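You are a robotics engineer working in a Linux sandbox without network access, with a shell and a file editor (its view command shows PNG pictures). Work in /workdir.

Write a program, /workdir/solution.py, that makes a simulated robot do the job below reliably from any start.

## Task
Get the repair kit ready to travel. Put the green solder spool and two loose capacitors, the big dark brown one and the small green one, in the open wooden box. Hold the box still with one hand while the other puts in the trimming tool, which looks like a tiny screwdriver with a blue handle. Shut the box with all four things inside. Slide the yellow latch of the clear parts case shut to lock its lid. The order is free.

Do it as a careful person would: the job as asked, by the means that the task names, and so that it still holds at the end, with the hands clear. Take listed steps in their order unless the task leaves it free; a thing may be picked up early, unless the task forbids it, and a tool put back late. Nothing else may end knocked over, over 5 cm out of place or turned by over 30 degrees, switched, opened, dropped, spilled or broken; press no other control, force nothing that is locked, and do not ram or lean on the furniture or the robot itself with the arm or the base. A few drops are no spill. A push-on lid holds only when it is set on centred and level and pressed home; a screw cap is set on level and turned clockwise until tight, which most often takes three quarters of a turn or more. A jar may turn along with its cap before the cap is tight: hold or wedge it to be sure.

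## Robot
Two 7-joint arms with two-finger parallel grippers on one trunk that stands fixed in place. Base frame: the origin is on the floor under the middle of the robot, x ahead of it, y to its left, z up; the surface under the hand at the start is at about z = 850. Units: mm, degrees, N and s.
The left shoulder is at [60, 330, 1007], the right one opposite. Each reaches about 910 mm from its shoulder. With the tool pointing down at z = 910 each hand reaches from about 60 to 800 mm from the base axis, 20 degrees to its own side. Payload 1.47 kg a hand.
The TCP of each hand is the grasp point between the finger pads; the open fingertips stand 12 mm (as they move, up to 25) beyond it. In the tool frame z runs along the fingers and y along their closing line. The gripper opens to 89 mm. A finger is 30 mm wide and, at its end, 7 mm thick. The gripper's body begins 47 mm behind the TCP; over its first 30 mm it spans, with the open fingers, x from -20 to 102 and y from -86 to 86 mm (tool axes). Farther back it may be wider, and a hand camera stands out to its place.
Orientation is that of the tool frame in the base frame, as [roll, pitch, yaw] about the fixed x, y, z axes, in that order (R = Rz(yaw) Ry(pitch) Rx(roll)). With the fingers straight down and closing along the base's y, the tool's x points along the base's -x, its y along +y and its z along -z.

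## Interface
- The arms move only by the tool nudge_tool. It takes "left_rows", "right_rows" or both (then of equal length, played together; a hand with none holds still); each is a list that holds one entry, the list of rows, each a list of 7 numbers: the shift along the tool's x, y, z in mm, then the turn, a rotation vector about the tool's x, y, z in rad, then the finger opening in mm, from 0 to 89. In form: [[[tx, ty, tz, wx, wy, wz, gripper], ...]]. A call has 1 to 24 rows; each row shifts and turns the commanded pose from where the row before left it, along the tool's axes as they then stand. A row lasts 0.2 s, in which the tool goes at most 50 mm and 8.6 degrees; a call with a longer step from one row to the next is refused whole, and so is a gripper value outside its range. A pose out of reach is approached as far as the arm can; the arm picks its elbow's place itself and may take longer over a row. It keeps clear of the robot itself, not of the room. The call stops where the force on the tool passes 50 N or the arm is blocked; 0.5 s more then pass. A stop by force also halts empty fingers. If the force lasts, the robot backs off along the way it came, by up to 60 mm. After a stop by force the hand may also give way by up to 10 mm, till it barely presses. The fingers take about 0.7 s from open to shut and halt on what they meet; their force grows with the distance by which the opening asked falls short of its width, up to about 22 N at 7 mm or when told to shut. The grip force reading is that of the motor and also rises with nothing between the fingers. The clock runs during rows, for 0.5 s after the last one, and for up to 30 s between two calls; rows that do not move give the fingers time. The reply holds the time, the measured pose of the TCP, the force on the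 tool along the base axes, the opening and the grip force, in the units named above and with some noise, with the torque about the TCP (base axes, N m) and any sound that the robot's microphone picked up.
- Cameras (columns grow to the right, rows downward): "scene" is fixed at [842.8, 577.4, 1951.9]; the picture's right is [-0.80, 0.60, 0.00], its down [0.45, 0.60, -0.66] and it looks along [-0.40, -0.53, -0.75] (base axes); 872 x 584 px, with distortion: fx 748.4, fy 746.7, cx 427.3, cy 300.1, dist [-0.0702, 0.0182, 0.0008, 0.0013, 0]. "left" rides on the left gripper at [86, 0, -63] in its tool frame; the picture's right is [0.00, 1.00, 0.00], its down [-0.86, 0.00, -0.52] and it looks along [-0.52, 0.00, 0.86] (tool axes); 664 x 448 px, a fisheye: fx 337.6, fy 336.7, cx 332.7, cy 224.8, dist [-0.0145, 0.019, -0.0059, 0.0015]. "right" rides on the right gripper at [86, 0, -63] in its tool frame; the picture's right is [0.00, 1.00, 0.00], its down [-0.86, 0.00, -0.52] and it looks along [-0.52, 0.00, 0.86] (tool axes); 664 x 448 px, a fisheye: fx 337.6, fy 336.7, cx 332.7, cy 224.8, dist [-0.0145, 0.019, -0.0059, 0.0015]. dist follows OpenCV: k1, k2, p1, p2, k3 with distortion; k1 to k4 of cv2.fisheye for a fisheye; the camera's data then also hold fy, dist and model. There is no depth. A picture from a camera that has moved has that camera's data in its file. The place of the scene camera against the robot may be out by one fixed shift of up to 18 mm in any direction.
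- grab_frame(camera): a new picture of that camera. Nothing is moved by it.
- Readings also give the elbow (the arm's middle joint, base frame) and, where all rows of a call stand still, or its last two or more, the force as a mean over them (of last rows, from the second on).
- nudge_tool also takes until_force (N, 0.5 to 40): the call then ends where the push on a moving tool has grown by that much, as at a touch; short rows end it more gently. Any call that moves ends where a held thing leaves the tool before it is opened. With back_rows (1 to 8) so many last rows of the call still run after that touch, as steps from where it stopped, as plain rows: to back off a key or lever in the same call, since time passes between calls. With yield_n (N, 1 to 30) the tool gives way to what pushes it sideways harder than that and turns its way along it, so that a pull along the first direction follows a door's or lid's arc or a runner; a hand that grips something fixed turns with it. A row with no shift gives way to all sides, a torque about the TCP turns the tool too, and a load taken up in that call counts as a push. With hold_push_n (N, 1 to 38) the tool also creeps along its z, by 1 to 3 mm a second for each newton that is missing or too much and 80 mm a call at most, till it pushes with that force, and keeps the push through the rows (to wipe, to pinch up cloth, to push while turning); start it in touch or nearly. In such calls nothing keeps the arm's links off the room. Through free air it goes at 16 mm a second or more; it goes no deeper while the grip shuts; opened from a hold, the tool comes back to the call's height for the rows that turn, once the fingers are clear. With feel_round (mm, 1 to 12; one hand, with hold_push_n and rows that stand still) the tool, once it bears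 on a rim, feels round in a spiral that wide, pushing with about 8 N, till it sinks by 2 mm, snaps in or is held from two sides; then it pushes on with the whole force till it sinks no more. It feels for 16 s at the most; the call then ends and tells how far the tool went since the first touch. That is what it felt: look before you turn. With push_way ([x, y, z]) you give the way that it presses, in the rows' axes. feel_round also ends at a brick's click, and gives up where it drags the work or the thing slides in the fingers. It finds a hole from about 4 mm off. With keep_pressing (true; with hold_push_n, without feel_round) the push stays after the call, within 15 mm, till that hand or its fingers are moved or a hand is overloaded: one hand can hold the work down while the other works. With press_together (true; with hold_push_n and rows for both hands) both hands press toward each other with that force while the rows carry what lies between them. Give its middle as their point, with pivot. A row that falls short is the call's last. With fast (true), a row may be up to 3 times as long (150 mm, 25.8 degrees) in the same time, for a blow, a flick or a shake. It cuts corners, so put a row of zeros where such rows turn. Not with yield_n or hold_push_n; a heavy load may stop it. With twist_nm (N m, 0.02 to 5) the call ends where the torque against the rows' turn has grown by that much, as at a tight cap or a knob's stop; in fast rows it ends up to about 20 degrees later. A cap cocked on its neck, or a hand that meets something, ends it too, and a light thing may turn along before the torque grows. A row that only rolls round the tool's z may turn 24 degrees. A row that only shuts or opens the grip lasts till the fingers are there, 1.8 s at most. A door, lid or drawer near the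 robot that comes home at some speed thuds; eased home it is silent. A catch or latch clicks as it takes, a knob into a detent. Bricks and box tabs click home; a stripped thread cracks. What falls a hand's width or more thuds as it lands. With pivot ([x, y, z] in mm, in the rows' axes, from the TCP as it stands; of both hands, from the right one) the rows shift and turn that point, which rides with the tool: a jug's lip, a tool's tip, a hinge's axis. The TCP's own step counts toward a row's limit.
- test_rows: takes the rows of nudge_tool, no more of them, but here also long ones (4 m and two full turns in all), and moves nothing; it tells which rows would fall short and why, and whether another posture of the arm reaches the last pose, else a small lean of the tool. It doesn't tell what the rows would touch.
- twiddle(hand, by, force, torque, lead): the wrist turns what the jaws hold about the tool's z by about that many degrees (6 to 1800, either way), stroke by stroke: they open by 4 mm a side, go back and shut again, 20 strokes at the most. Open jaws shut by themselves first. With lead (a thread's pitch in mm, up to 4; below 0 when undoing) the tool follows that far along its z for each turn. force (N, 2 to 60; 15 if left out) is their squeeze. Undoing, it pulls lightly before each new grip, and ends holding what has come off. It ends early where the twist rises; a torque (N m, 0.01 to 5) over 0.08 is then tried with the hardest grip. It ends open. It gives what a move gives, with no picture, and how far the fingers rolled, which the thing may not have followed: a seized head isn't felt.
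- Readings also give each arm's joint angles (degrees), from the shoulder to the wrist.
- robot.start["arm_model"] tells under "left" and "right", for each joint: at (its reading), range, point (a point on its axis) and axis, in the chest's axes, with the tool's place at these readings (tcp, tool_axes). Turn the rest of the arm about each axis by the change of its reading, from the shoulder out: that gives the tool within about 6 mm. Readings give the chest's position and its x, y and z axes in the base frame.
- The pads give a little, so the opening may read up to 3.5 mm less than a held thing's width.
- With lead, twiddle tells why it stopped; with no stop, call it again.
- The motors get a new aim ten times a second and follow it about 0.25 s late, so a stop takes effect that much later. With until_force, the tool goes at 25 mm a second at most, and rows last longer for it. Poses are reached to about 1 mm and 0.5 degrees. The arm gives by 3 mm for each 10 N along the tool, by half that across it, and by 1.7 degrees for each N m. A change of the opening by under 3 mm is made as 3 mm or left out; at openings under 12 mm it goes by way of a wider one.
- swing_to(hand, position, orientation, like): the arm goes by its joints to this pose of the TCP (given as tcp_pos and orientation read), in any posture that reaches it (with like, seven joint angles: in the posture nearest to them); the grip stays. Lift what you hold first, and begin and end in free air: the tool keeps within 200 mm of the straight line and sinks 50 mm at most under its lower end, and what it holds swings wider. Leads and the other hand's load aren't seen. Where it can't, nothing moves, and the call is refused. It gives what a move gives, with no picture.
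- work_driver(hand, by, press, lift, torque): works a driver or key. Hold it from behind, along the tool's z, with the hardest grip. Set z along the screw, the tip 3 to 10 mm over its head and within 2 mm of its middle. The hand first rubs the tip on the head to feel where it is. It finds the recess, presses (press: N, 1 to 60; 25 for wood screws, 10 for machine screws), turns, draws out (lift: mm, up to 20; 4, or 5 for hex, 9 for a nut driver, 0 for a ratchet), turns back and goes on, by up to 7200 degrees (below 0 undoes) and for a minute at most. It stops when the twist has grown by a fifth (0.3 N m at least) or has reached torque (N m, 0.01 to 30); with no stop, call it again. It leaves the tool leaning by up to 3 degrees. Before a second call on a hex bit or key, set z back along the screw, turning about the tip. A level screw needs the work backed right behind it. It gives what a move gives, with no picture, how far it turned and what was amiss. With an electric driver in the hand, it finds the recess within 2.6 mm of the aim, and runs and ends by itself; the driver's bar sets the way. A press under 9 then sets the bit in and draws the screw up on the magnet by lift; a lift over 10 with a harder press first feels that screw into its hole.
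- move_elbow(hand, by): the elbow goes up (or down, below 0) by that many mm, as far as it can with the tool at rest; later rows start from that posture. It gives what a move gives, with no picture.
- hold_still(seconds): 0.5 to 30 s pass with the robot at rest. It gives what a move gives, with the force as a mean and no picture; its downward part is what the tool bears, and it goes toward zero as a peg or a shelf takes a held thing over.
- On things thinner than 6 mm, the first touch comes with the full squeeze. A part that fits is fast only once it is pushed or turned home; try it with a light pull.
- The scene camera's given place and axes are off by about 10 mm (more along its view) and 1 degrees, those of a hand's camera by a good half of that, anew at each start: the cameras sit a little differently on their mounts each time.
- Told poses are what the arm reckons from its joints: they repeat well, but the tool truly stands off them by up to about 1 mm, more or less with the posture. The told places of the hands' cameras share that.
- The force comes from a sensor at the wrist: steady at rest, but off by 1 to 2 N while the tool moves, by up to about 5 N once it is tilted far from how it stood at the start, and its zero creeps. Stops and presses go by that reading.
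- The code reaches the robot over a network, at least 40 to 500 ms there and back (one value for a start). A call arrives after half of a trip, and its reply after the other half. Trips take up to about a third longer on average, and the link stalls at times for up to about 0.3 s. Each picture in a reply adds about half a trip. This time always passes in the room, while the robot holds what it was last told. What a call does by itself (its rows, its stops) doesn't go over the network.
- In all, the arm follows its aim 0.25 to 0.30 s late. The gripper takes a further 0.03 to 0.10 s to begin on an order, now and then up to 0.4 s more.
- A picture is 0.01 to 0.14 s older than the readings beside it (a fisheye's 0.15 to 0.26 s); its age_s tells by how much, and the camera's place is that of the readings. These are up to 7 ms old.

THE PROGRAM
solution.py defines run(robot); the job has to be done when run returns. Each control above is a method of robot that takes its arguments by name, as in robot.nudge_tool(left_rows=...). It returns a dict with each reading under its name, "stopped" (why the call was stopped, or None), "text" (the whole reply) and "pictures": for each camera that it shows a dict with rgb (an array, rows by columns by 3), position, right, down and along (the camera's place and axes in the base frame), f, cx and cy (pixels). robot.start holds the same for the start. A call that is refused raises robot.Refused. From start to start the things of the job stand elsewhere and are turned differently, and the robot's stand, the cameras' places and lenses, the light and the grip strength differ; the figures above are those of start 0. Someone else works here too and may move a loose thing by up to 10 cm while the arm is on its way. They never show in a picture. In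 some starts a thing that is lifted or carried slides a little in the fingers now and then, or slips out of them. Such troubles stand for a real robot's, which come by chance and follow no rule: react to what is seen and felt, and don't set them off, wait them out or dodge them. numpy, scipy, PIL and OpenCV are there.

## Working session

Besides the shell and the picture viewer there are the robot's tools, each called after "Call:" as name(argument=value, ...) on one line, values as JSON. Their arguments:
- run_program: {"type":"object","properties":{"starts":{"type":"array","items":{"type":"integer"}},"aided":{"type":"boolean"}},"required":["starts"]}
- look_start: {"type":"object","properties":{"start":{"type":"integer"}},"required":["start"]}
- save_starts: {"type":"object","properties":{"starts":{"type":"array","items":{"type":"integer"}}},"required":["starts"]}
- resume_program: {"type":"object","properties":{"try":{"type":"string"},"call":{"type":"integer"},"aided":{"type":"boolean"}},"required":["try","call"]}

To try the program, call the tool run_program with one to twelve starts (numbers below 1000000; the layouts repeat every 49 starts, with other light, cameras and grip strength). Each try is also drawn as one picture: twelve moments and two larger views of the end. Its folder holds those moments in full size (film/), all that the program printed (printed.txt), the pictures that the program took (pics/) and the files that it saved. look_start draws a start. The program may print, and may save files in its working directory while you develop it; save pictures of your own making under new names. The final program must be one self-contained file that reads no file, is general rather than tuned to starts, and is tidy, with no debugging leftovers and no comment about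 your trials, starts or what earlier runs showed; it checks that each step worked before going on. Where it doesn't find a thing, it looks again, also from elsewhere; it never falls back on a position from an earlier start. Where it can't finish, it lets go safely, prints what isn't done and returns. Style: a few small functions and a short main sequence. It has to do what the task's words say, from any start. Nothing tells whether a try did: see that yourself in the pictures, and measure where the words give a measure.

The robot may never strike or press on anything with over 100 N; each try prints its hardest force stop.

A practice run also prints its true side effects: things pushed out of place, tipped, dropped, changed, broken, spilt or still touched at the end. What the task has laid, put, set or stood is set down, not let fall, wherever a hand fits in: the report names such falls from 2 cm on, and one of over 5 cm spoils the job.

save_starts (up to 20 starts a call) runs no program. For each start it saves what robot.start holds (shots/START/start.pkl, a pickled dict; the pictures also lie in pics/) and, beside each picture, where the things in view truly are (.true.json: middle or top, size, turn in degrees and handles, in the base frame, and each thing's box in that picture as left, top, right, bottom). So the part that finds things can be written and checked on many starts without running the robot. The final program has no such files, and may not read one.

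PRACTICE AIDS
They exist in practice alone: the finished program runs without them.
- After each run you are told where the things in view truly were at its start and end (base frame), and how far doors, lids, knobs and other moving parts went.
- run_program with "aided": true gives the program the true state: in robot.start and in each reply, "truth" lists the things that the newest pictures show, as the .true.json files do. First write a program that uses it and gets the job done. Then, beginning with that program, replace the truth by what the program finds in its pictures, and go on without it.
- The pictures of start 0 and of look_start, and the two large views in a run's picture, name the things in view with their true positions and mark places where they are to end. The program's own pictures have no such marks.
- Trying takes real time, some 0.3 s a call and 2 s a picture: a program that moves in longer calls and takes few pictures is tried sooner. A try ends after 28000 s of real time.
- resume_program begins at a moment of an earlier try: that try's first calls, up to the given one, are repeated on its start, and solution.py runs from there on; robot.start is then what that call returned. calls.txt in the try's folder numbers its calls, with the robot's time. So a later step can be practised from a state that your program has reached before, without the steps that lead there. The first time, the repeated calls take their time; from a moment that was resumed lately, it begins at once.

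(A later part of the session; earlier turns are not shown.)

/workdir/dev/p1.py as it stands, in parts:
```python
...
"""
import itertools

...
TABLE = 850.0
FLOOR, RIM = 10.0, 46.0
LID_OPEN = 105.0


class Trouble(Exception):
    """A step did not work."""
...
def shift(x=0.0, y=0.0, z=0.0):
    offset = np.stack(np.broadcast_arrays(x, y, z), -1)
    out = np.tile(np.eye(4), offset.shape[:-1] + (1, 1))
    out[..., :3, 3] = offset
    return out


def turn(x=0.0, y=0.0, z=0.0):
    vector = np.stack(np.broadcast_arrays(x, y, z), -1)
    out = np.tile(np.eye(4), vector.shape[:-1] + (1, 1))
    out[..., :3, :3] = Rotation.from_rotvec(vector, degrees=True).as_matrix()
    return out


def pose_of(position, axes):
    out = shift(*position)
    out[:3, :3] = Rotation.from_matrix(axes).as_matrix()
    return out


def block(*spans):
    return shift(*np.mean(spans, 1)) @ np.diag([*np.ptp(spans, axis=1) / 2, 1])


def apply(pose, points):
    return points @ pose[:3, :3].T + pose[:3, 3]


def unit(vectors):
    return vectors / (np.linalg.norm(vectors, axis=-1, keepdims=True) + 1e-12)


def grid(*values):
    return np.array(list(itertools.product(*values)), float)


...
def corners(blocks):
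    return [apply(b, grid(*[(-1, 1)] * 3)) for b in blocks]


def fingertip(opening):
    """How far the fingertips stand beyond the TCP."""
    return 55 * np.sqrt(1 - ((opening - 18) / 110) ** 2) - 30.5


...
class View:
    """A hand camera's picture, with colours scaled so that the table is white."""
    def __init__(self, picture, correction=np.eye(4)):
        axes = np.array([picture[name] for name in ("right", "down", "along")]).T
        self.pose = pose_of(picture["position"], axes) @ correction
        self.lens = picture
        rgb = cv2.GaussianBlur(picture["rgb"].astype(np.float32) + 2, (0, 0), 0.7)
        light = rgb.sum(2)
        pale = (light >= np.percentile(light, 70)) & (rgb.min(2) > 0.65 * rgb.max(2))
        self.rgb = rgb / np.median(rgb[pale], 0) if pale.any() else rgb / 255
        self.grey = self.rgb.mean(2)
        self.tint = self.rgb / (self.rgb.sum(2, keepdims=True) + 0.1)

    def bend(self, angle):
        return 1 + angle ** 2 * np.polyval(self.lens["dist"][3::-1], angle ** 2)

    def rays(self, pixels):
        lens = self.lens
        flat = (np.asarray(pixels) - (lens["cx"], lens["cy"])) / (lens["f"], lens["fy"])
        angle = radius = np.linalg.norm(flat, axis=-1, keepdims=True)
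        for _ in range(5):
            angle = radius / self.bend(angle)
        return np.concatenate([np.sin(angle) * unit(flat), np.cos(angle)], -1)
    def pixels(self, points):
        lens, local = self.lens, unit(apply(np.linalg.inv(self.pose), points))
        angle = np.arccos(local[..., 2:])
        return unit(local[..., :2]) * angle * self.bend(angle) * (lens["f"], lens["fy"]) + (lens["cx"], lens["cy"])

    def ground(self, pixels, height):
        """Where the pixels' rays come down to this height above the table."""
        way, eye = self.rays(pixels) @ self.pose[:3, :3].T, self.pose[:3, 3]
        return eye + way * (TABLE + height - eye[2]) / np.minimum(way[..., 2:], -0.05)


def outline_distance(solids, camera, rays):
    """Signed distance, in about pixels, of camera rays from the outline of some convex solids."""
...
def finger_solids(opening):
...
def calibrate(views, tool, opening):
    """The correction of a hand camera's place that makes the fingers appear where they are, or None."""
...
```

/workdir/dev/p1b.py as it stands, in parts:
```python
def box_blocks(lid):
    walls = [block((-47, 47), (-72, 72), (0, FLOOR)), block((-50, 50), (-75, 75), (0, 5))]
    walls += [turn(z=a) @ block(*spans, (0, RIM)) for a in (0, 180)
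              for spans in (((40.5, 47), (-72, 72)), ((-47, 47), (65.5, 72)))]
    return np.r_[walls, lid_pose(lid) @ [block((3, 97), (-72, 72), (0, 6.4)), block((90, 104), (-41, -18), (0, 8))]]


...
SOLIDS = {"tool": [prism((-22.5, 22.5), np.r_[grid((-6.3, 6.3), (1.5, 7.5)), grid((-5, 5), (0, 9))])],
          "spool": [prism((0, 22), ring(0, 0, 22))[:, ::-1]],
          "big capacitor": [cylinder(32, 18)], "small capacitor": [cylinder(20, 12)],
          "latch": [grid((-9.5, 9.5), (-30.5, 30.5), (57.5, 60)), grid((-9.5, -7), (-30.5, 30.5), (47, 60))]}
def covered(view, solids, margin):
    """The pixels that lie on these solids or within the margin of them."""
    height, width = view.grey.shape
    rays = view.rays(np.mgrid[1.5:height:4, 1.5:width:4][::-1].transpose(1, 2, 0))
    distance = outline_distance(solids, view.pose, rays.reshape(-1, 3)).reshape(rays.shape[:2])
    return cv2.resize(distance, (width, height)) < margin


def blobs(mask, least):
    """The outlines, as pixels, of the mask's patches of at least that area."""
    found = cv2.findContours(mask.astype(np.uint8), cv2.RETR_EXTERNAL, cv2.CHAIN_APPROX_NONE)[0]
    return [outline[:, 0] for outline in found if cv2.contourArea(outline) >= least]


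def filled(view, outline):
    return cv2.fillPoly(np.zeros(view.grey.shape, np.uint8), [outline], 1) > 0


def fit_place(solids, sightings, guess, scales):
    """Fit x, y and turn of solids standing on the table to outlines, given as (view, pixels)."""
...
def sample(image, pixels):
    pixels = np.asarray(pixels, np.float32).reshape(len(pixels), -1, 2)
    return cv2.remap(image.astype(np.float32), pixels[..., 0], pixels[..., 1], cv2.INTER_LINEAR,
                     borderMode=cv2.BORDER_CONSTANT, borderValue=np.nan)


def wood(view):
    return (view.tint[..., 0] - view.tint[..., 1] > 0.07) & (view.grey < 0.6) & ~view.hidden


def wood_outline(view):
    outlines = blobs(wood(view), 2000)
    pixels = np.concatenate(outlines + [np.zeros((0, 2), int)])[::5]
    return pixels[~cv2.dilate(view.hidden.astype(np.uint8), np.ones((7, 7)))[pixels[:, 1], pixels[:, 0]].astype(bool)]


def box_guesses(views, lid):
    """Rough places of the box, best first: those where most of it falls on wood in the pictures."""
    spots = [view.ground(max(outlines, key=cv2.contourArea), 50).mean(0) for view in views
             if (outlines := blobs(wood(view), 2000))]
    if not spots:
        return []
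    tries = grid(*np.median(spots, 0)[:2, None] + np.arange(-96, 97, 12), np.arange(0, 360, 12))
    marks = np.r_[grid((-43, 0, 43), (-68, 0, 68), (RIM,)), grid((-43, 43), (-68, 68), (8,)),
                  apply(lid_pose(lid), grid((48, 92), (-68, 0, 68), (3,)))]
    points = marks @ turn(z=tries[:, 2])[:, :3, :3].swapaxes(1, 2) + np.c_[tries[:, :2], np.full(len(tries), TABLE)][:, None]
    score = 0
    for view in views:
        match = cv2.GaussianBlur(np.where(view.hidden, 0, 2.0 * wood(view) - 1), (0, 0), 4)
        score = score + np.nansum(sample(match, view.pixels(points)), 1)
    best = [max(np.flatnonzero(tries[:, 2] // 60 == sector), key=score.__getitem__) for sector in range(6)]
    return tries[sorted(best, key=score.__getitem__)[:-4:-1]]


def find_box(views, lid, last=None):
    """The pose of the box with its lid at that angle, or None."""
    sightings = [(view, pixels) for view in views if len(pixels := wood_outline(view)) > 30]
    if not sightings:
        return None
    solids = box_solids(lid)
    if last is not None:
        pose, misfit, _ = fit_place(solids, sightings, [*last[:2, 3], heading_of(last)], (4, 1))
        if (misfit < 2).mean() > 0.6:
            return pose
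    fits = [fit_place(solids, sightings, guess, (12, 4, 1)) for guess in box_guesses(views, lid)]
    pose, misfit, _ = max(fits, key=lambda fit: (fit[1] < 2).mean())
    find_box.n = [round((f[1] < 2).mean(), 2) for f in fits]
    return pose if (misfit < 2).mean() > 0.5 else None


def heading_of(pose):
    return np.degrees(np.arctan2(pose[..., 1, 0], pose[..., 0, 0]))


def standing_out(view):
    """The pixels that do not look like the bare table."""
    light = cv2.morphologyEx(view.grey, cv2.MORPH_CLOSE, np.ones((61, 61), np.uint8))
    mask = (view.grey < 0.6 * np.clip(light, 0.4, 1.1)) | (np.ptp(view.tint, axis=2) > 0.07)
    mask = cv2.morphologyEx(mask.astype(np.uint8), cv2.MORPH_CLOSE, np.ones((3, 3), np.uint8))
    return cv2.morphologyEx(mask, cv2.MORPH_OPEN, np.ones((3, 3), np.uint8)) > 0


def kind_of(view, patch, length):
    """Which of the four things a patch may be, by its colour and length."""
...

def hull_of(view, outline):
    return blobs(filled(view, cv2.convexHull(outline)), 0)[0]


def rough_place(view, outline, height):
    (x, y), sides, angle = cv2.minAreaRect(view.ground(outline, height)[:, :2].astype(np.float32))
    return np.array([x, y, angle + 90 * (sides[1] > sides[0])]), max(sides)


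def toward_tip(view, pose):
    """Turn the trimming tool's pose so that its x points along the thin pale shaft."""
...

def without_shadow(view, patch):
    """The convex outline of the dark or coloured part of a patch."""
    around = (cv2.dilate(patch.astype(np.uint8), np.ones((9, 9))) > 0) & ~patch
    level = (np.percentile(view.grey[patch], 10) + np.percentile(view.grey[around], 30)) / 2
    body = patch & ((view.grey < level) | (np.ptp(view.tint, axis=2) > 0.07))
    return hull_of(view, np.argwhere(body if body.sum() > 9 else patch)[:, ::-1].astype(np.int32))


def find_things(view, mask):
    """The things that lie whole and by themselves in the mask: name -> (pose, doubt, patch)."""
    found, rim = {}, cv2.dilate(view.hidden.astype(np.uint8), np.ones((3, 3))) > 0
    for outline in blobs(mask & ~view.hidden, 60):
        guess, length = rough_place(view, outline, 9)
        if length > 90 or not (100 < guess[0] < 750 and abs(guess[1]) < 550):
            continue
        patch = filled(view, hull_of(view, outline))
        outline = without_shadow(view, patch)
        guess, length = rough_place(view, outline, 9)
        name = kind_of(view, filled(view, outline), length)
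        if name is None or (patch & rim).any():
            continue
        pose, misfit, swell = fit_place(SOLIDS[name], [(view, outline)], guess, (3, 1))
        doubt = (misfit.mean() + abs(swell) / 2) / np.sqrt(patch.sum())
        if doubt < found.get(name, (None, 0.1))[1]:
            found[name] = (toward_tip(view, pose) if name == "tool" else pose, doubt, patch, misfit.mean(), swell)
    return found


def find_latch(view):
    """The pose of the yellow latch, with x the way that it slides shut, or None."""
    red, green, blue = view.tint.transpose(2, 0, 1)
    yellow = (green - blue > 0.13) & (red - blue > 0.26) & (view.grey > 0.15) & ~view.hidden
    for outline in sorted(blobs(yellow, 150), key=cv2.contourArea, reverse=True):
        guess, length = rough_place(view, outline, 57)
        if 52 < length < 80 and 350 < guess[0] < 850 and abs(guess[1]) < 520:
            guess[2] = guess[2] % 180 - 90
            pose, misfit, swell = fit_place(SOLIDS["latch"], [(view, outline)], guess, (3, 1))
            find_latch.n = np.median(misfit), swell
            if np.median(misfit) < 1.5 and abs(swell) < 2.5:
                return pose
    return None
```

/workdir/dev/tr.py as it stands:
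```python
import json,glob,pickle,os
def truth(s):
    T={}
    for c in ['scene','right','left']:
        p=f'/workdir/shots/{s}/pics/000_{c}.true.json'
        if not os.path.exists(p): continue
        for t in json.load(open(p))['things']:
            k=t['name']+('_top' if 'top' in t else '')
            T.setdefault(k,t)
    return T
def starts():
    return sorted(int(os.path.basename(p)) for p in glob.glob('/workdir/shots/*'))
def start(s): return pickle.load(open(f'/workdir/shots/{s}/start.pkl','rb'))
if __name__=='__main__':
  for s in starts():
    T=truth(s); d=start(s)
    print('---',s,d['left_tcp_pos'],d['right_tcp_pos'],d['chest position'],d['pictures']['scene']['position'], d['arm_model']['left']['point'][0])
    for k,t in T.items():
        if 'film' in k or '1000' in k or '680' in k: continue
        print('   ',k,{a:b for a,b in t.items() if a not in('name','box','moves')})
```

View /tmp/a.png

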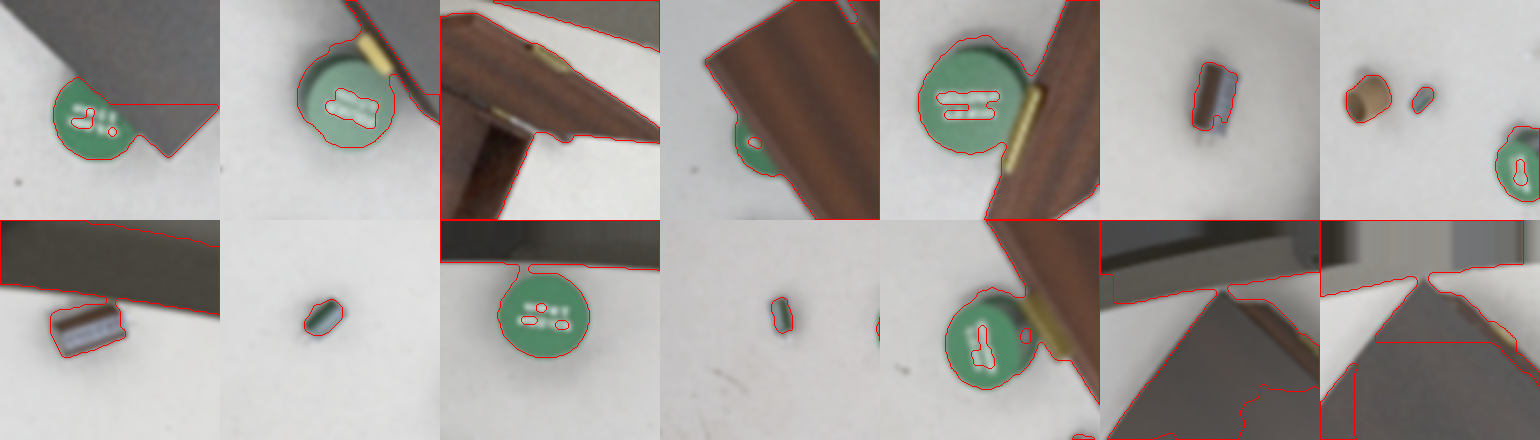

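```bash
cd /workdir/dev; python3 - <<'EOF'
s=open('p1b.py').read()
a=s.index('def without_shadow'); b=s.index('def find_latch')
s=s[:a]+'''def find_things(view, mask):
    """The things that lie by themselves in the mask: name -> (pose, doubt, patch)."""
    found = {}
    for outline in blobs(mask & ~view.hidden, 60):
        guess, length = rough_place(view, outline, 9)
        if length > 90 or guess[0] > 750 or abs(guess[1]) > 550:
            continue
        patch = filled(view, cv2.convexHull(outline))
        name, outline = kind_of(view, patch, length), blobs(patch, 0)[0]
        seen = in_the_open(view, outline)
        if name is None or len(seen) < 0.6 * len(outline):
            continue
        pose, misfit, swell = fit_place(SOLIDS[name], [(view, seen)], guess, (3, 1))
        doubt = (misfit.mean() + abs(swell) / 2) / np.sqrt(patch.sum()) * (len(outline) / len(seen)) ** 2
        if doubt < found.get(name, (None, 0.1))[1]:
            found[name] = (toward_tip(view, pose) if name == "tool" else pose, doubt, patch)
    return found


def table_edge(views):
    """The x at which the pale table begins."""
    xs = np.arange(60, 340, 2)
    points = grid(xs, np.arange(-450, 451, 10), (TABLE,)).reshape(len(xs), -1, 3)
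    grey = np.hstack([sample(np.where(view.hidden, np.nan, view.grey), view.pixels(points)) for view in views])
    dark = (grey < 0.55).sum(1) > (grey >= 0.55).sum(1)
    return xs[dark].max(initial=xs[0])


'''+s[b:]
s=s.replace('''def hull_of(view, outline):
    return blobs(filled(view, cv2.convexHull(outline)), 0)[0]


''','')
a=s.index('def wood_outline'); b=s.index('def box_guesses')
s=s[:a]+'''def in_the_open(view, pixels):
    """Those of the pixels that are not next to a hidden part of the picture."""
    return pixels[cv2.dilate(view.hidden.astype(np.uint8), np.ones((7, 7)))[pixels[:, 1], pixels[:, 0]] == 0]


def wood_outline(view):
    return in_the_open(view, np.concatenate(blobs(wood(view), 2000) + [np.zeros((0, 2), int)])[::5])


'''+s[b:]
s=s.replace('''    height, width = view.grey.shape
    rays = view.rays(np.mgrid[1.5:height:4, 1.5:width:4][::-1].transpose(1, 2, 0))
    distance = outline_distance(solids, view.pose, rays.reshape(-1, 3)).reshape(rays.shape[:2])
    return cv2.resize(distance, (width, height)) < margin
''','''    return view.field(lambda pixels: outline_distance(solids, view.pose, view.rays(pixels))) < margin
''')
s=s.replace('''        if (misfit < 2).mean() > 0.6:
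            return pose
    fits''','''        find_box.n = round((misfit < 2).mean(), 2), len(misfit)
        if (misfit < 2).mean() > 0.6:
            return pose
    fits''')
open('p1b.py','w').write(s)
s=open('p1.py').read()
s=s.replace('''        self.tint = self.rgb / (self.rgb.sum(2, keepdims=True) + 0.1)
''','''        self.tint = self.rgb / (self.rgb.sum(2, keepdims=True) + 0.1)
        self.hidden = self.field(lambda pixels: np.hypot(*(pixels - (picture["cx"], picture["cy"])).T)) > 360
        self.hidden[[0, -1]] = self.hidden[:, [0, -1]] = True

    def field(self, function):
        """A smooth function of the pixels, as a picture."""
        height, width = self.grey.shape
        rows = np.arange(1.5, height, 4)
        values = function(grid(rows, np.arange(1.5, width, 4))[:, ::-1])
        return cv2.resize(values.reshape(len(rows), -1), (width, height))
''')
s=s.replace('''    return np.array(list(itertools.product(*values)), float)''','''    return np.stack(np.meshgrid(*values, indexing="ij"), -1).reshape(-1, len(values)).astype(float)''')
s=s.replace('''def fingertip(''','''def gaps(movers, fixed, far):
    """For each stack of moving blocks, its distance from the fixed blocks, up to far; below 0 if they overlap."""
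    size, fixed_size = abs(movers[..., :3, :3]).sum(-1), abs(fixed[:, :3, :3]).sum(-1)
    low, high = (movers[..., :3, 3] - size).min((0, 1)), (movers[..., :3, 3] + size).max((0, 1))
    near = (abs(fixed[:, :3, 3] - (low + high) / 2) - fixed_size - (high - low) / 2 < far).all(1)
    fixed, fixed_size = fixed[near], fixed_size[near]
    apart = abs(movers[:, :, None, :3, 3] - fixed[:, :3, 3]) - size[:, :, None] - fixed_size
    stack, part, other = np.nonzero((apart < far).all(-1))
    a, b = movers[stack, part, :3], fixed[other, :3]
    u, v = unit(a[..., :3].swapaxes(1, 2)), unit(b[..., :3].swapaxes(1, 2))
    axes = unit(np.concatenate([u, v, np.cross(u[:, :, None], v[:, None]).reshape(-1, 9, 3) + 1e-6], 1))
    span = abs(axes @ np.concatenate([a[..., :3], b[..., :3]], 2)).sum(2)
    out = np.full(len(movers), float(far))
    np.minimum.at(out, stack, (abs(axes @ (a - b)[..., 3:])[..., 0] - span).max(1))
    return out


def fingertip(''')
open('p1.py','w').write(s)
EOF
cat > p2.py <<'EOF'


# ---------------------------------------------------------------- arms

def downward(heading, lean_x=0.0, lean_y=0.0):
    """Fingers down, the camera looking toward heading; then leaned so that the wrist goes toward +x, +y."""
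    return turn(x=-np.asarray(lean_y), y=lean_x) @ turn(z=heading) @ turn(y=180)


def hand_blocks(opening):
    gap, tip = opening / 2, fingertip(opening)
    finger = [((-15.7, 15.7), (gap, gap + 7.2), (tip - 41, tip)),
              ((-8.5, 8.5), (gap + 5, gap + 14), (tip - 45, tip - 11)),
              ((-14, 14), (gap + 4, gap + 25), (tip - 56, tip - 38)),
              ((-15, 15), (0, gap + 45), (tip - 90, tip - 52))]
    rest = [((-26, 26), (-55, 55), (-78, -45)), ((-40, 40), (-55, 55), (-165, -78)),
            ((-58, -31), (-16, 16), (-122, -80)), ((37, 80), (-12, 12), (-132, -83)),
            ((68, 114), (-22, 22), (-107, -56)), ((-44, 44), (-44, 44), (-300, -165))]
    return np.array([turn(z=a) @ block(*spans) for spans in finger for a in (0, 180)] + [block(*s) for s in rest])


def bar(start, end, radius):
    """Blocks that reach from the start points to the end points."""
    along = unit(end - start)
    across = unit(np.cross(along, (0.01, 0.02, 1)))
    out = shift(*((start + end) / 2).T)
    out[..., :3, :3] = np.stack([(end - start) / 2, radius * across, radius * np.cross(along, across)], -1)
    return out


class Arm:
    """One arm: its kinematics, its moves and its camera."""

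    def __init__(self, bench, name):
        self.bench, self.name = bench, name
        model, chest = bench.readings["arm_model"][name], np.array(bench.readings["chest position"])
        self.zero = np.array(model["at"])
        self.low, self.high = np.array(model["range"]).T
        self.points, self.axes = model["point"] + chest, unit(np.array(model["axis"]))
        self.home = pose_of(model["tcp"] + chest, np.array(model["tool_axes"]).T)
        self.side = np.sign(self.points[0, 1])
        self.aim, self.opening = self.tool, 89.0
        self.correction = np.eye(4)
        self.load = NOTHING

    def read(self, what):
        return np.array(self.bench.readings[f"{self.name}_{what}"], float)

    @property
    def tool(self):
        return pose_of(self.read("tcp_pos"), Rotation.from_euler("xyz", self.read("orientation"), True).as_matrix())

    @property
    def other(self):
        return next(arm for arm in self.bench.arms if arm is not self)

    def forward(self, joints):
        """For rows of joint angles: the tool's poses, and the points and axes of the joints."""
        moved, points, axes = np.tile(np.eye(4), (len(joints), 1, 1)), [], []
        for point, axis, angle in zip(self.points, self.axes, (joints - self.zero).T):
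            points.append(moved[:, :3, :3] @ point + moved[:, :3, 3])
            axes.append(moved[:, :3, :3] @ axis)
            moved = moved @ shift(*point) @ turn(*np.outer(axis, angle)) @ shift(*-point)
        return moved @ self.home, np.stack(points, 1), np.stack(axes, 1)

    def solve(self, goals, spare=12):
        """Elbow-up joint angles for these tool poses, and whether each is reached with degrees to spare."""
        wrist = (goals @ (0, 0, -247, 1))[:, :3] - self.points[0]
        bearing = np.degrees(np.arctan2(wrist[:, 1], wrist[:, 0]))
        joints = np.tile([0.0, 0, 0, 105, 0, 75, 0], (len(goals), 1))
        joints[:, 0], joints[:, 6] = -self.side * bearing, self.side * (heading_of(goals) - bearing)
        for _ in range(12):
            tools, points, axes = self.forward(joints)
            error = np.c_[(goals - tools)[:, :3, 3] / 300,
                          Rotation.from_matrix(goals[:, :3, :3] @ tools[:, :3, :3].swapaxes(1, 2)).as_rotvec()]
            slope = np.concatenate([np.cross(axes, tools[:, None, :3, 3] - points) / 300, axes], 2)
            slope[:, 2] = 0
            step = (slope @ np.linalg.solve(slope.swapaxes(1, 2) @ slope + 1e-3 * np.eye(6), error[..., None]))[..., 0]
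            joints = joints + np.degrees(step / np.maximum(1, abs(step).max(1, keepdims=True) / 0.5))
        joints = wrap(joints)
        inside = ((joints > self.low + spare) & (joints < self.high - spare)).all(1) & (joints[:, 3] > 22 + spare)
        return joints, inside & (abs(error).max(1) < 0.003)

    def blocks(self, joints=None, opening=None):
        """The hand and the links as blocks, for rows of joint angles; by default as they stand."""
        tools, points, _ = self.forward(self.read("joint angles")[None] if joints is None else joints)
        ends = [points[:, 0], points[:, 3], points[:, 5], (tools @ (0, 0, -247, 1))[:, :3]]
        links = [bar(a - 45 * unit(b - a), b + 45 * unit(b - a), 52) for a, b in zip(ends, ends[1:])]
        hand = tools[:, None] @ hand_blocks(self.opening if opening is None else opening)
        return np.concatenate([hand, np.stack(links, 1)], 1)

    def room(self, ways, opening, obstacles, load=NOTHING, far=8, spare=12):
        """For each row of tool poses, the least gap between hand and obstacles; -99 if it is out of reach."""
        joints, reached = self.solve(ways.reshape(-1, 4, 4), spare)
        smooth = np.ptp(joints[:, 6].reshape(len(ways), -1), axis=1) < 180
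        out = np.where(reached.reshape(len(ways), -1).all(1) & smooth, float(far), -99)
        parts = np.r_[hand_blocks(opening), load]
        for poses in ways.swapaxes(0, 1):
            if (live := out > 0).any():
                out[live] = np.minimum(out[live], gaps(poses[live, None] @ parts, obstacles, far))
        return out

    def call(self, control, **arguments):
        """Use a control of the robot; gives the reason if it was stopped."""
        self.bench.readings = reply = getattr(self.bench.robot, control)(**arguments)
        return reply["stopped"]

    def settle(self, stopped):
        slack = np.linalg.inv(self.aim) @ self.tool
        if stopped or np.linalg.norm(slack[:3, 3]) > 3 or np.trace(slack) < 3.9993:
            self.aim = self.tool
        return stopped

    def follow(self, way, opening=None, step=40, **options):
        """Go through these poses in straight lines; gives the reason if the move was stopped."""
        rows, way = [], np.reshape(way, (-1, 4, 4))
        for goal, width in zip(way, np.broadcast_to(self.opening if opening is None else opening, len(way))):
            change = np.linalg.inv(self.aim) @ goal
            spin = Rotation.from_matrix(change[:3, :3]).as_rotvec()
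            count = int(max(np.linalg.norm(change[:3, 3]) / step, np.degrees(np.linalg.norm(spin)) / 8)) + 1
            for i in range(count):
                travel = Rotation.from_rotvec(-spin * i / count).apply(change[:3, 3] / count)
                rows.append([*travel.tolist(), *(spin / count).tolist(), float(width)])
            self.aim, self.opening = goal, float(width)
        for first in range(0, len(rows), 24):
            if stopped := self.call("nudge_tool", **{self.name + "_rows": [rows[first:first + 24]]}, **options):
                break
        return self.settle(stopped)

    def move(self, way, opening=None, step=40):
        """Follow a way that ought to be free."""
        stopped = self.follow(way, opening, step)
        if stopped or distance(self.tool, np.reshape(way, (-1, 4, 4))[-1]) > 6:
            raise Trouble(f"the {self.name} hand did not get there ({stopped})")

    def touch(self, goal):
        """Go gently toward the goal and stop at a touch; gives how far it falls short."""
        self.follow(goal, step=5, until_force=4)
        return distance(self.tool, goal)

    def grip(self, opening):
        self.opening = float(opening)
        self.settle(self.call("nudge_tool", **{self.name + "_rows": [[[0, 0, 0, 0, 0, 0, self.opening]]]}))
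        return float(self.read("width"))

    def swing(self, goal):
        self.aim = goal
        angles = Rotation.from_matrix(goal[:3, :3]).as_euler("xyz", degrees=True)
        if self.settle(self.call("swing_to", hand=self.name, position=goal[:3, 3].tolist(),
                                 orientation=angles.tolist(), like=self.solve(goal[None])[0][0].tolist())):
            raise Trouble(f"the {self.name} arm was stopped")

    def route(self, goal, opening):
        """A free way to the goal that crosses the table as low as it can."""
        ends = np.array([self.read("joint angles"), self.solve(goal[None])[0][0]])
        count = int(max(distance(self.aim, goal) / 28, np.ptp(ends, axis=0).max() / 6)) + 2
        across = self.forward(np.linspace(*ends, count))[0]
        across[:, :3, 3] = np.linspace(self.aim[:3, 3], goal[:3, 3], count)
        across[[0, -1]] = self.aim, goal
        obstacles, width = self.bench.obstacles(), max(opening, float(self.read("width")))
        for least, level in itertools.product((18, 6), range(900, 1150, 40)):
            lifted = across.copy()
            lifted[:, 2, 3] = np.maximum(across[:, 2, 3], level)
            way = np.r_[between(self.aim, lifted[0], 28), lifted[1:], between(lifted[-1], goal, 28)]
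            room = self.room(way[:, None], width, obstacles, self.load, far=20, spare=0)
            ends_near = np.minimum(distance(way, self.aim), distance(way, goal))
            if (room > np.minimum(least, 1 + ends_near / 4)).all() and self.apart(way):
                return way
        raise Trouble(f"no free way for the {self.name} hand")

    def apart(self, way):
        """Whether this arm keeps clear of the other one on that way."""
        return gaps(self.blocks(self.solve(way)[0]), self.other.blocks()[0], 10).min() > 5

    def travel(self, goal, opening=None):
        opening = self.opening if opening is None else opening
        if min(self.aim[2, 3], goal[2, 3]) > HIGH and not len(self.load):
            self.swing(goal)
            if opening != self.opening:
                self.grip(opening)
        else:
            self.move(self.route(goal, opening), opening)

    def park(self):
        goal = shift(200, self.side * 600, HIGH + 50) @ downward(self.side * 180)
        if distance(self.aim, goal) > 10:
            self.travel(goal)

    def view(self, picture, tool, opening):
        view = View(picture, self.correction)
        own = finger_solids(opening) + corners(np.r_[[block((-24, 24), (-53, 53), (-120, -47))], self.load])
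        view.hidden |= covered(view, [apply(tool, solid) for solid in own], 3)
        return view

    def picture(self):
        self.call("hold_still", seconds=0.5)
        return self.bench.robot.grab_frame(camera=self.name)["pictures"][self.name], self.tool, float(self.read("width"))

    def look(self):
        view = self.view(*self.picture())
        view.hidden |= covered(view, corners(self.other.blocks()[0]), 3)
        return view
EOF
python3 - <<'EOF'
s=open('/workdir/dev/p1.py').read()
s=s.replace('''LID_OPEN = 105.0
''','''LID_OPEN = 105.0
HIGH = TABLE + 220
NOTHING = np.zeros((0, 4, 4))
''')
s=s.replace('''def grid(''','''def wrap(angle, period=360):
    return (angle + period / 2) % period - period / 2


def heading_of(pose):
    return np.degrees(np.arctan2(pose[..., 1, 0], pose[..., 0, 0]))


def distance(a, b):
    return np.linalg.norm((a - b)[..., :3, 3], axis=-1)


def between(start, end, step):
    """Poses on the straight line from start (left out) to end, which is turned alike."""
    return np.linspace(start, end, int(np.ceil(distance(start, end) / step)) + 1)[1:]


def grid(''')
open('/workdir/dev/p1.py','w').write(s)
s=open('/workdir/dev/p1b.py').read()
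s=s.replace('''def heading_of(pose):
    return np.degrees(np.arctan2(pose[..., 1, 0], pose[..., 0, 0]))


''','')
open('/workdir/dev/p1b.py','w').write(s)
EOF
cat > p3.py <<'EOF'


# ---------------------------------------------------------------- the bench

Thing = collections.namedtuple("Thing", "width height symmetry slot blocks")
THINGS = {
    "tool": Thing(13, 9, 360, (11, -36, 84), np.array([block((-23, 23), (-6.5, 6.5), (0, 9)),
                                                       block((23, 59), (-2, 2), (2.5, 6.5))])),
    "spool": Thing(44, 22, 15, (-12, 22, 0), turn(z=np.arange(4) * 45) @ block((-22, 22), (-9.1, 9.1), (0, 22))),
    "big capacitor": Thing(18, 18, 180, (-14, -34, 0), np.array([block((-16, 16), (-9, 9), (0, 18)),
                                                                 block((-23, 23), (-4, 4), (8, 10))])),
    "small capacitor": Thing(12, 12, 180, (21, 0, 0), np.array([block((-10, 10), (-6, 6), (0, 12)),
                                                                block((-17, 17), (-3, 3), (5, 7))]))}
CELL = 8
CELLS = grid(np.arange(120, 760, CELL), np.arange(-560, 640, CELL), (TABLE + 8,)).reshape(80, -1, 3)
LOOKOUTS = ((340, 220, 20), (430, 230, 5), (360, 20, 20))
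MORE_LOOKOUTS = ((270, 100, 25), (520, 80, 30), (300, 380, 20), (480, 330, 25), (340, -120, 20))


class Bench:
    """The robot and what is known of the things on the table."""

    def __init__(self, robot):
        self.robot, self.readings = robot, robot.start
        self.arms = [Arm(self, "left"), Arm(self, "right")]
        self.box, self.lid, self.latch, self.edge = None, LID_OPEN, None, 0
        self.loose, self.packed = {}, {}
        self.clutter = np.zeros(CELLS.shape[:2], bool)

    def obstacles(self, without=None):
        """All that a hand must not hit, as blocks. The table lies a little low, for fingertips to come close."""
        parts = [[block((self.edge, 1500), (-1500, 1500), (TABLE - 50, TABLE - 5)),
                  block((-70, 30), (-50, 50), (TABLE - 200, 2000))],
                 [shift(*arm.points[0]) @ block((-65, 65), (-65, 65), (-300, 70)) for arm in self.arms]]
        parts += [pose @ THINGS[name].blocks for name, pose in self.loose.items() if name != without]
        if self.box is not None:
            parts.append(self.box @ box_blocks(self.lid))
            parts += [self.box @ pose @ THINGS[name].blocks for name, pose in self.packed.items()]
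        if self.latch is not None:
            parts.append([self.latch @ block((-10, 190), (-150, 150), (0, 60))])
        for row, cells in zip(self.clutter, CELLS):
            runs = np.flatnonzero(np.diff(np.r_[0, row, 0])).reshape(-1, 2)
            parts += [[block(cells[a, 0] + (-4, 4), (cells[a, 1] - 4, cells[b - 1, 1] + 4), (TABLE, TABLE + 30))]
                      for a, b in runs]
        return np.concatenate(parts)

    def note(self, view):
        """Take in where the things and the clutter lie; gives the things seen, as name -> (pose, doubt)."""
        view.hidden |= view.field(lambda pixels: view.ground(pixels, 0)[:, 0]) < self.edge + 4
        if self.box is not None:
            view.hidden |= covered(view, corners(self.box @ box_blocks(self.lid)), 4)
        mask = standing_out(view)
        seen = {name: found for name, found in find_things(view, mask).items() if name not in self.packed}
        for _, _, patch in seen.values():
            mask &= cv2.dilate(patch.astype(np.uint8), np.ones((5, 5))) == 0
        mask = cv2.morphologyEx((mask & ~view.hidden).astype(np.uint8), cv2.MORPH_CLOSE, np.ones((7, 7)))
        mask = cv2.morphologyEx(mask, cv2.MORPH_OPEN, np.ones((7, 7)))
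        taken = sample(np.where(view.hidden, np.nan, mask), view.pixels(CELLS))
        clear_sight = np.isfinite(taken) & (unit(view.pose[:3, 3] - CELLS)[..., 2] > 0.6)
        self.clutter[clear_sight] = taken[clear_sight] > 0.5
        for name, (pose, _, _) in seen.items():
            self.unclutter(name, pose)
        return {name: (pose, doubt + np.linalg.norm((view.pose - pose)[:2, 3]) / 4000)
                for name, (pose, doubt, _) in seen.items()}

    def unclutter(self, name, pose):
        reach = abs(THINGS[name].blocks[0, :3, :3]).sum(1)[0] + 10, THINGS[name].width / 2 + 10
        self.clutter &= ~(abs(apply(np.linalg.inv(pose), CELLS)[..., :2]) < reach).all(2)

    def take_in(self, views):
        """Find the box, the latch and the loose things anew in these pictures."""
        self.box = find_box(views, self.lid)
        latches = [(distance(view.pose, pose), pose) for view in views if (pose := find_latch(view)) is not None]
        self.latch = min(latches, key=lambda pair: pair[0], default=(0, self.latch))[1]
        best = {}
        for view in views:
            for name, found in self.note(copy.deepcopy(view)).items():
                best[name] = min(best.get(name, found), found, key=lambda pair: pair[1])
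        self.loose = {name: pose for name, (pose, _) in best.items()}
        for name, pose in self.loose.items():
            self.unclutter(name, pose)

    def missing(self):
        return [name for name in THINGS if name not in self.loose and name not in self.packed] + [
            name for name in ("box", "latch") if getattr(self, name) is None]


def lookout(arm, x, y, lean):
    arm.other.park()
    arm.travel(shift(x, arm.side * y, TABLE + 280) @ downward(arm.side * 20, lean), 89)


def first_look(bench):
    """Calibrate each hand's camera on its own fingers while it looks the table over."""
    views = []
    for arm in bench.arms:
        shots = []
        for place in LOOKOUTS + MORE_LOOKOUTS:
            lookout(arm, *place)
            shots.append(arm.picture())
            if len(shots) >= len(LOOKOUTS):
                correction = calibrate([View(shot[0]) for shot in shots], *shots[-1][1:])
                if correction is not None:
                    arm.correction = correction
                    break
        else:
            raise Trouble(f"the {arm.name} camera does not see its fingers")
        views += [arm.view(*shot) for shot in shots]
    bench.edge = table_edge(views)
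    bench.take_in(views)
    return views


def search(bench, views, places):
    """Look from these places, with either hand, until nothing is missing."""
    for arm in bench.arms[::-1]:
        for place in places:
            if not bench.missing():
                return
            lookout(arm, *place)
            views.append(arm.look())
            bench.take_in(views)


# ---------------------------------------------------------------- planning

def ranked(costs, room, least, worth=2.0):
    """Indices of the candidates with at least that much room, the cheap and roomy ones first."""
    for batch in np.array_split(np.argsort(costs), len(costs) // 250 + 1):
        if len(batch):
            gap = room(batch)
            order = np.argsort(costs[batch] - worth * gap)
            yield from batch[order][gap[order] > least]


def over_grasp(grasp):
    return grasp @ shift(z=-55)


def over_place(place):
    return shift(z=85) @ place


def grasp_room(bench, arm, name, grasps):
    ways = np.stack([grasps, grasps @ shift(z=-25), over_grasp(grasps), shift(z=50) @ over_grasp(grasps)], 1)
    return arm.room(ways, THINGS[name].width + 14, bench.obstacles(without=name))


def grasps_of(bench, arm, name, lean):
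    """Ways to pick a thing up with at most that lean, as (pose of the thing, pose of the hand)."""
    thing, opening = THINGS[name], THINGS[name].width + 14
    spin, pitch, roll = grid(np.arange(0, 360, min(thing.symmetry, 180)), np.arange(-30, 31, 10),
                             (0,) if name == "spool" else (-16, -8, 0, 8, 16)).T
    turned = downward(0, pitch, roll)
    sag = abs(turned[:, 2, :2]) @ (15, opening / 2 + 6)
    depth = (thing.height / 2 - 1.5 - sag) / abs(turned[:, 2, 2])
    toward_corner = np.clip(pitch / 2.5, -8, 8) * (thing.height < 20)
    depth += abs(turned[:, 2, 0] * toward_corner / turned[:, 2, 2])
    frames = bench.loose[name] @ turn(z=spin)
    grasps = frames @ shift(z=thing.height / 2) @ turned @ shift(toward_corner, 0, depth - fingertip(thing.width))
    if thing.symmetry == 360:
        frames[:] = bench.loose[name]
    costs = np.hypot(pitch, 1.5 * roll)
    usable = np.flatnonzero((costs <= lean) & (depth > 0.5 + thing.width / 2 * abs(turned[:, 2, 1])))
    frames, grasps, costs = frames[usable], grasps[usable], costs[usable]
    costs = costs + abs(arm.solve(grasps)[0][:, 6]) / 30

    def room(batch):
        eyes = (over_grasp(grasps[batch]) @ (86, 0, -63, 1))[:, :3]
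        sight = bar(eyes, (frames[batch] @ (0, 0, thing.height, 1))[:, :3], 14)
        in_view = gaps(sight[:, None], bench.box @ box_blocks(bench.lid), 1) > 0
        return np.where(in_view, grasp_room(bench, arm, name, grasps[batch]), -1)

    return ((frames[i], grasps[i]) for i in ranked(costs, room, 2.5))


def places_of(bench, arm, name, held, lean, rng):
    """Poses of the hand, in the box's frame, that put a thing held like this into the box."""
    thing, count = THINGS[name], 4000
    mirror = rng.choice((-1, 1), count)
    if "tool" in bench.packed:
        mirror[:] = -np.sign(bench.packed["tool"][1, 3])
    noise = rng.normal(size=(6, count)) * rng.random(count) ** 1.3
    x, y = thing.slot[0] + 12 * noise[0], mirror * (thing.slot[1] + 30 * noise[1])
    heading = mirror * (thing.slot[2] + 40 * noise[2]) + (thing.symmetry < 360) * rng.choice((0, 180), count)
    tilt = noise[3:5] * lean * rng.choice((0.5, 1.5), count)
    rise = np.minimum(abs(noise[5]) * rng.choice((0, 20), count), RIM - FLOOR - thing.height - 3)
    poses = shift(x, y, 0) @ turn(*tilt) @ turn(z=heading)
    parts = poses[:, None] @ thing.blocks
    poses[:, 2, 3] = FLOOR + rise - (parts[..., 2, 3] - abs(parts[..., 2, :3]).sum(-1)).min(1)
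    places = poses @ np.linalg.inv(held)
    slant = np.hypot(*tilt)
    costs = slant * 0.6 + rise + np.hypot(12 * noise[0], 30 * noise[1]) * (0.1 if name == "small capacitor" else 0.7)
    usable = (slant <= lean) & (abs(x) < 34) & (abs(y) < 58)
    places, costs, obstacles = places[usable], costs[usable], bench.obstacles(without=name)

    def room(batch):
        ways = bench.box @ shift(z=np.array([0, 18, 36, 85])) @ places[batch, None]
        return arm.room(ways, thing.width + 6, obstacles, held @ thing.blocks, far=5)

    return (places[i] for i in ranked(costs, room, 1.5, worth=4))


def over_pinch(pinch):
    return shift(z=60) @ pinch


def pinches_of(bench, arm):
    """Poses of the hand, in the box's frame, that hold the box by a wall, with the arm's blocks there."""
    walls = [(shift(43.75, 0, RIM) @ turn(z=90), (-46, -30, 0, 30, 46))]
    walls += [(shift(0, side * 68.75, RIM), (0, 12, 22)) for side in (-1, 1)]
    pinches = np.array([wall @ shift(along, 0, -14) @ downward(heading, lean) @ shift(z=-fingertip(7))
                        for wall, spots in walls
                        for along, heading, lean in grid(spots, (0, 180), (-50, -40, -30, -15, 0, 15, 30, 40, 50))])
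    ways = bench.box @ shift(z=np.array([0, 25, 60, 110])) @ pinches[:, None]
    pinches = pinches[arm.room(ways, 20, bench.obstacles()) > 3]
    return pinches, arm.blocks(arm.solve(bench.box @ pinches)[0], 20) if len(pinches) else None


def pinch_beside(bench, arm, name, held, place, pinches, blocks):
    """The pinch that leaves the most room to the arm that puts a thing in, or None."""
    if not len(pinches):
        return None
    way = bench.box @ shift(z=np.array([0, 40, 85])) @ place
    room = gaps(blocks, arm.blocks(arm.solve(way)[0], THINGS[name].width + 6).reshape(-1, 4, 4), 45)
    room[gaps(blocks[:, :4], (way[:, None] @ held @ THINGS[name].blocks).reshape(-1, 4, 4), 8) < 5] = 0
    best = np.argmax(room - 10 * (1 + pinches[:, 2, 2]))
    return pinches[best] if room[best] > 22 else None


Plan = collections.namedtuple("Plan", "arm held place pinch")


def plan_packing(bench, name, rng):
    """Choose the hand, the grasp, the place in the box and, for the trimming tool, the other hand's hold."""
    def stretch(arm):
        return max(np.linalg.norm(pose[:2, 3] - arm.points[0, :2]) for pose in (bench.box, bench.loose[name]))

    for lean, arm in itertools.product((11, 22, 34), sorted(bench.arms, key=stretch)):
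        holds, tried = pinches_of(bench, arm.other) if name == "tool" else None, []
        for frame, grasp in grasps_of(bench, arm, name, lean):
            held = np.linalg.inv(grasp) @ frame
            if len(tried) > 5 or any(np.allclose(held, other) for other in tried):
                continue
            tried.append(held)
            for place in itertools.islice(places_of(bench, arm, name, held, lean, rng), 16):
                pinch = holds and pinch_beside(bench, arm, name, held, place, *holds)
                if holds is None or pinch is not None:
                    bench.loose[name] = frame
                    return Plan(arm, held, place, pinch)
    return None
EOF
sed -i 's/^import itertools/import collections\nimport copy\nimport itertools/' p1.py
sed -i 's/walls = \[block((-47, 47), (-72, 72), (0, FLOOR)), block((-50, 50), (-75, 75), (0, 5))\]/walls = [block((-50, 50), (-75, 75), (0, 5))]/' p1b.py
cat > t_plan.py <<'EOF'
exec(''.join(open(f).read() for f in('p1.py','p1b.py','p2.py','p3.py')))
import tr,lg,time,types,sys
np.set_printoptions(precision=0,suppress=True,linewidth=170)
def world(s):
    T=tr.truth(s); b=Bench(types.SimpleNamespace(start=tr.start(s)))
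    P=lambda t:shift(*t['centre'][:2],TABLE)@turn(z=t.get('yaw',-14.5))
    b.box=P(T['wooden box']); b.latch=P(T['case latch']); b.edge=b.latch[0,3]-420
    for k,n in lg.NAMES.items(): b.loose[k]=P(T[n])@shift({'tool':-18,'spool':0}.get(k,-4))
    d=CELLS[...,:2]-b.latch[:2,3]
    for c,r in(((-274,-111),18),((-105,-100),42),((-65,20),52),((-85,195),80)): b.clutter|=np.linalg.norm(d-c,axis=2)<r
    return b
def lean(p): return np.degrees(np.arccos(min(1,abs(p[2,2]))))
if __name__=='__main__':
  for s in [int(a) for a in sys.argv[1:]] or [s for s in tr.starts() if s<49 and s!=1]:
    b=world(s); rng=np.random.default_rng(0); out='%2d'%s; t=time.time()
    for k in THINGS:
        p=plan_packing(b,k,rng)
        if p is None: out+=' | NONE'; continue
        q=p.place@p.held; g=b.loose.pop(k)@np.linalg.inv(p.held); b.packed[k]=q
        out+=' | %s g%.0f %s h%.0f t%.0f'%(p.arm.name[0],lean(g),np.array([*q[:2,3],heading_of(q)]),q[2,3]-10,lean(q))
        if p.pinch is not None: out+=' pin%s l%.0f'%(p.pinch[:2,3],lean(p.pinch))
    print(' '.join(out.split()),'%.0fs'%(time.time()-t),flush=True)
EOF
python3 t_plan.py
```

```text
0 | r g10 [ 11. 36. -87.] h0 t1 pin[ 44. -42.] l30 | r g0 [ -13. -21. -177.] h2 t4 | r g0 [ -16. 34. -178.] h7 t4 | l g10 [ 16. 9. 171.] h22 t6 5s
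2 | l g10 [ 11. -36. 84.] h0 t0 pin[44. 42.] l30 | l g0 [-12. 17. 177.] h7 t10 | r g22 [-16. -34. 4.] h17 t7 | r g20 [ 19. -15. -136.] h22 t12 16s
3 | l g10 [ 11. 36. -84.] h0 t1 pin[ 44. -42.] l30 | l g0 [ -12. -21. -180.] h1 t3 | r g0 [ -15. 35. -172.] h7 t5 | r g0 [ 13. 6. -150.] h22 t6 9s
4 | r g20 [ 11. -36. 85.] h1 t0 pin[16. 69.] l40 | r g0 [-11. 22. 174.] h1 t3 | l g0 [ -16. -32. -178.] h7 t7 | l g8 [ 16. -5. 178.] h22 t8 17s
5 | r g10 [ 11. -36. 83.] h0 t0 pin[44. 42.] l30 | r g0 [-12. 21. 178.] h2 t4 | l g20 [-14. -33. 178.] h3 t1 | r g10 [ 17. -15. 177.] h21 t3 4s
6 | r g10 [ 11. 36. -87.] h0 t1 pin[ 44. -42.] l30 | l g10 [ -13. -22. -179.] h0 t0 | r g0 [ -16. 34. -178.] h7 t4 | r g10 [ 16. 9. 171.] h22 t6 6s
7 | l g10 [ 11. 36. -83.] h0 t0 pin[ 44. -42.] l30 | r g0 [ -12. -22. -172.] h1 t3 | r g0 [-10. 32. 178.] h12 t2 | r g10 [ 20. 4. -167.] h23 t10 11s
8 | NONE | l g20 [ -12. -22. -178.] h0 t1 | l g0 [-14. 35. 180.] h2 t8 | r g10 [ 18. 20. 179.] h12 t7 21s
9 | r g10 [ 11. 36. -87.] h0 t1 pin[ 44. -42.] l30 | r g0 [ -13. -21. -177.] h2 t4 | r g0 [ -16. 34. -178.] h7 t4 | r g10 [ 16. 9. 171.] h22 t6 6s
10 | r g10 [ 11. -36. 84.] h0 t0 pin[44. 42.] l30 | l g0 [ -11. 23. -178.] h1 t3 | l g0 [ -9. -31. 164.] h13 t2 | l g10 [ 19. -2. -171.] h21 t4 11s
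12 | NONE | l g0 [ -11. -23. -177.] h1 t2 | r g10 [-14. 34. 179.] h0 t1 | l g0 [ 19. 17. 173.] h13 t2 32s
13 | r g10 [ 11. 36. -84.] h0 t1 pin[ 44. -42.] l30 | l g0 [ -11. -20. -167.] h4 t4 | l g0 [ -7. 37. 149.] h18 t10 | r g20 [ 18. 2. -179.] h25 t20 24s
14 | NONE | l g0 [-12. 21. 174.] h1 t3 | l g0 [ -14. -33. -179.] h2 t4 | l g0 [ 21. -18. -174.] h15 t2 44s
15 | NONE | l g10 [ -12. -22. -178.] h0 t1 | l g0 [-12. 34. 178.] h1 t4 | r g0 [ 19. 22. -170.] h21 t1 26s
16 | NONE | r g0 [-11. 22. 161.] h1 t3 | r g0 [ -12. -34. -179.] h1 t3 | l g0 [ 20. -13. -166.] h15 t2 35s
17 | NONE | l g0 [ -11. -23. -177.] h1 t2 | l g0 [-14. 33. 176.] h2 t5 | l g0 [ 16. 18. -165.] h22 t6 22s
18 | r g10 [ 11. -36. 84.] h0 t0 pin[44. 42.] l30 | l g0 [ -11. 23. -178.] h1 t3 | l g0 [ -9. -31. 164.] h13 t2 | r g10 [ 19. -2. -171.] h21 t4 9s
19 | NONE | r g0 [ -11. 22. -169.] h2 t4 | l g0 [ -12. -34. -179.] h1 t3 | r g0 [ 20. -13. -166.] h15 t2 34s
20 | l g10 [ 11. -36. 84.] h0 t0 pin[44. 42.] l30 | l g0 [ -11. 21. -180.] h1 t3 | l g0 [ -16. -32. -177.] h6 t6 | r g0 [ 21. -16. -174.] h17 t2 11s
21 | NONE | l g0 [ -12. 23. -179.] h2 t4 | l g0 [ -12. -33. -169.] h1 t4 | l g10 [ 18. -11. -177.] h13 t2 21s
22 | l g10 [ 11. -36. 84.] h0 t0 pin[44. 42.] l30 | l g0 [ -14. 19. -170.] h4 t7 | l g0 [ -9. -31. 164.] h13 t2 | l g10 [ 16. -1. 164.] h21 t11 8s
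23 | r g10 [ 11. 36. -87.] h0 t1 pin[ 44. -42.] l30 | l g0 [ -13. -21. -177.] h2 t4 | l g0 [ -16. 34. -178.] h7 t4 | r g10 [ 16. 9. 171.] h22 t6 8s
24 | NONE | l g0 [ -11. -23. -177.] h1 t2 | l g0 [-14. 33. 176.] h2 t5 | l g0 [ 16. 18. -165.] h22 t6 31s
25 | l g10 [ 11. -36. 85.] h0 t0 pin[44. 42.] l30 | l g0 [ -12. 22. -180.] h1 t3 | l g0 [-13. -31. 176.] h12 t5 | r g10 [ 19. -2. -149.] h21 t2 6s
26 | r g10 [ 11. -36. 84.] h0 t0 pin[44. 42.] l30 | l g0 [ -11. 23. -178.] h1 t3 | l g0 [ -9. -31. 164.] h13 t2 | r g10 [ 17. -5. 149.] h22 t4 9s
27 | NONE | r g0 [-12. -22. 180.] h1 t3 | l g10 [-12. 34. 166.] h0 t0 | r g0 [ 17. 26. -177.] h22 t5 4s
28 | l g10 [ 11. -36. 84.] h0 t0 pin[44. 42.] l30 | l g0 [ -11. 24. -162.] h11 t3 | l g0 [ -7. -33. -137.] h16 t9 | NONE 39s
29 | NONE | l g0 [-12. -23. 178.] h1 t3 | l g0 [ -15. 33. -178.] h2 t5 | l g0 [ 21. 12. -179.] h0 t1 31s
```

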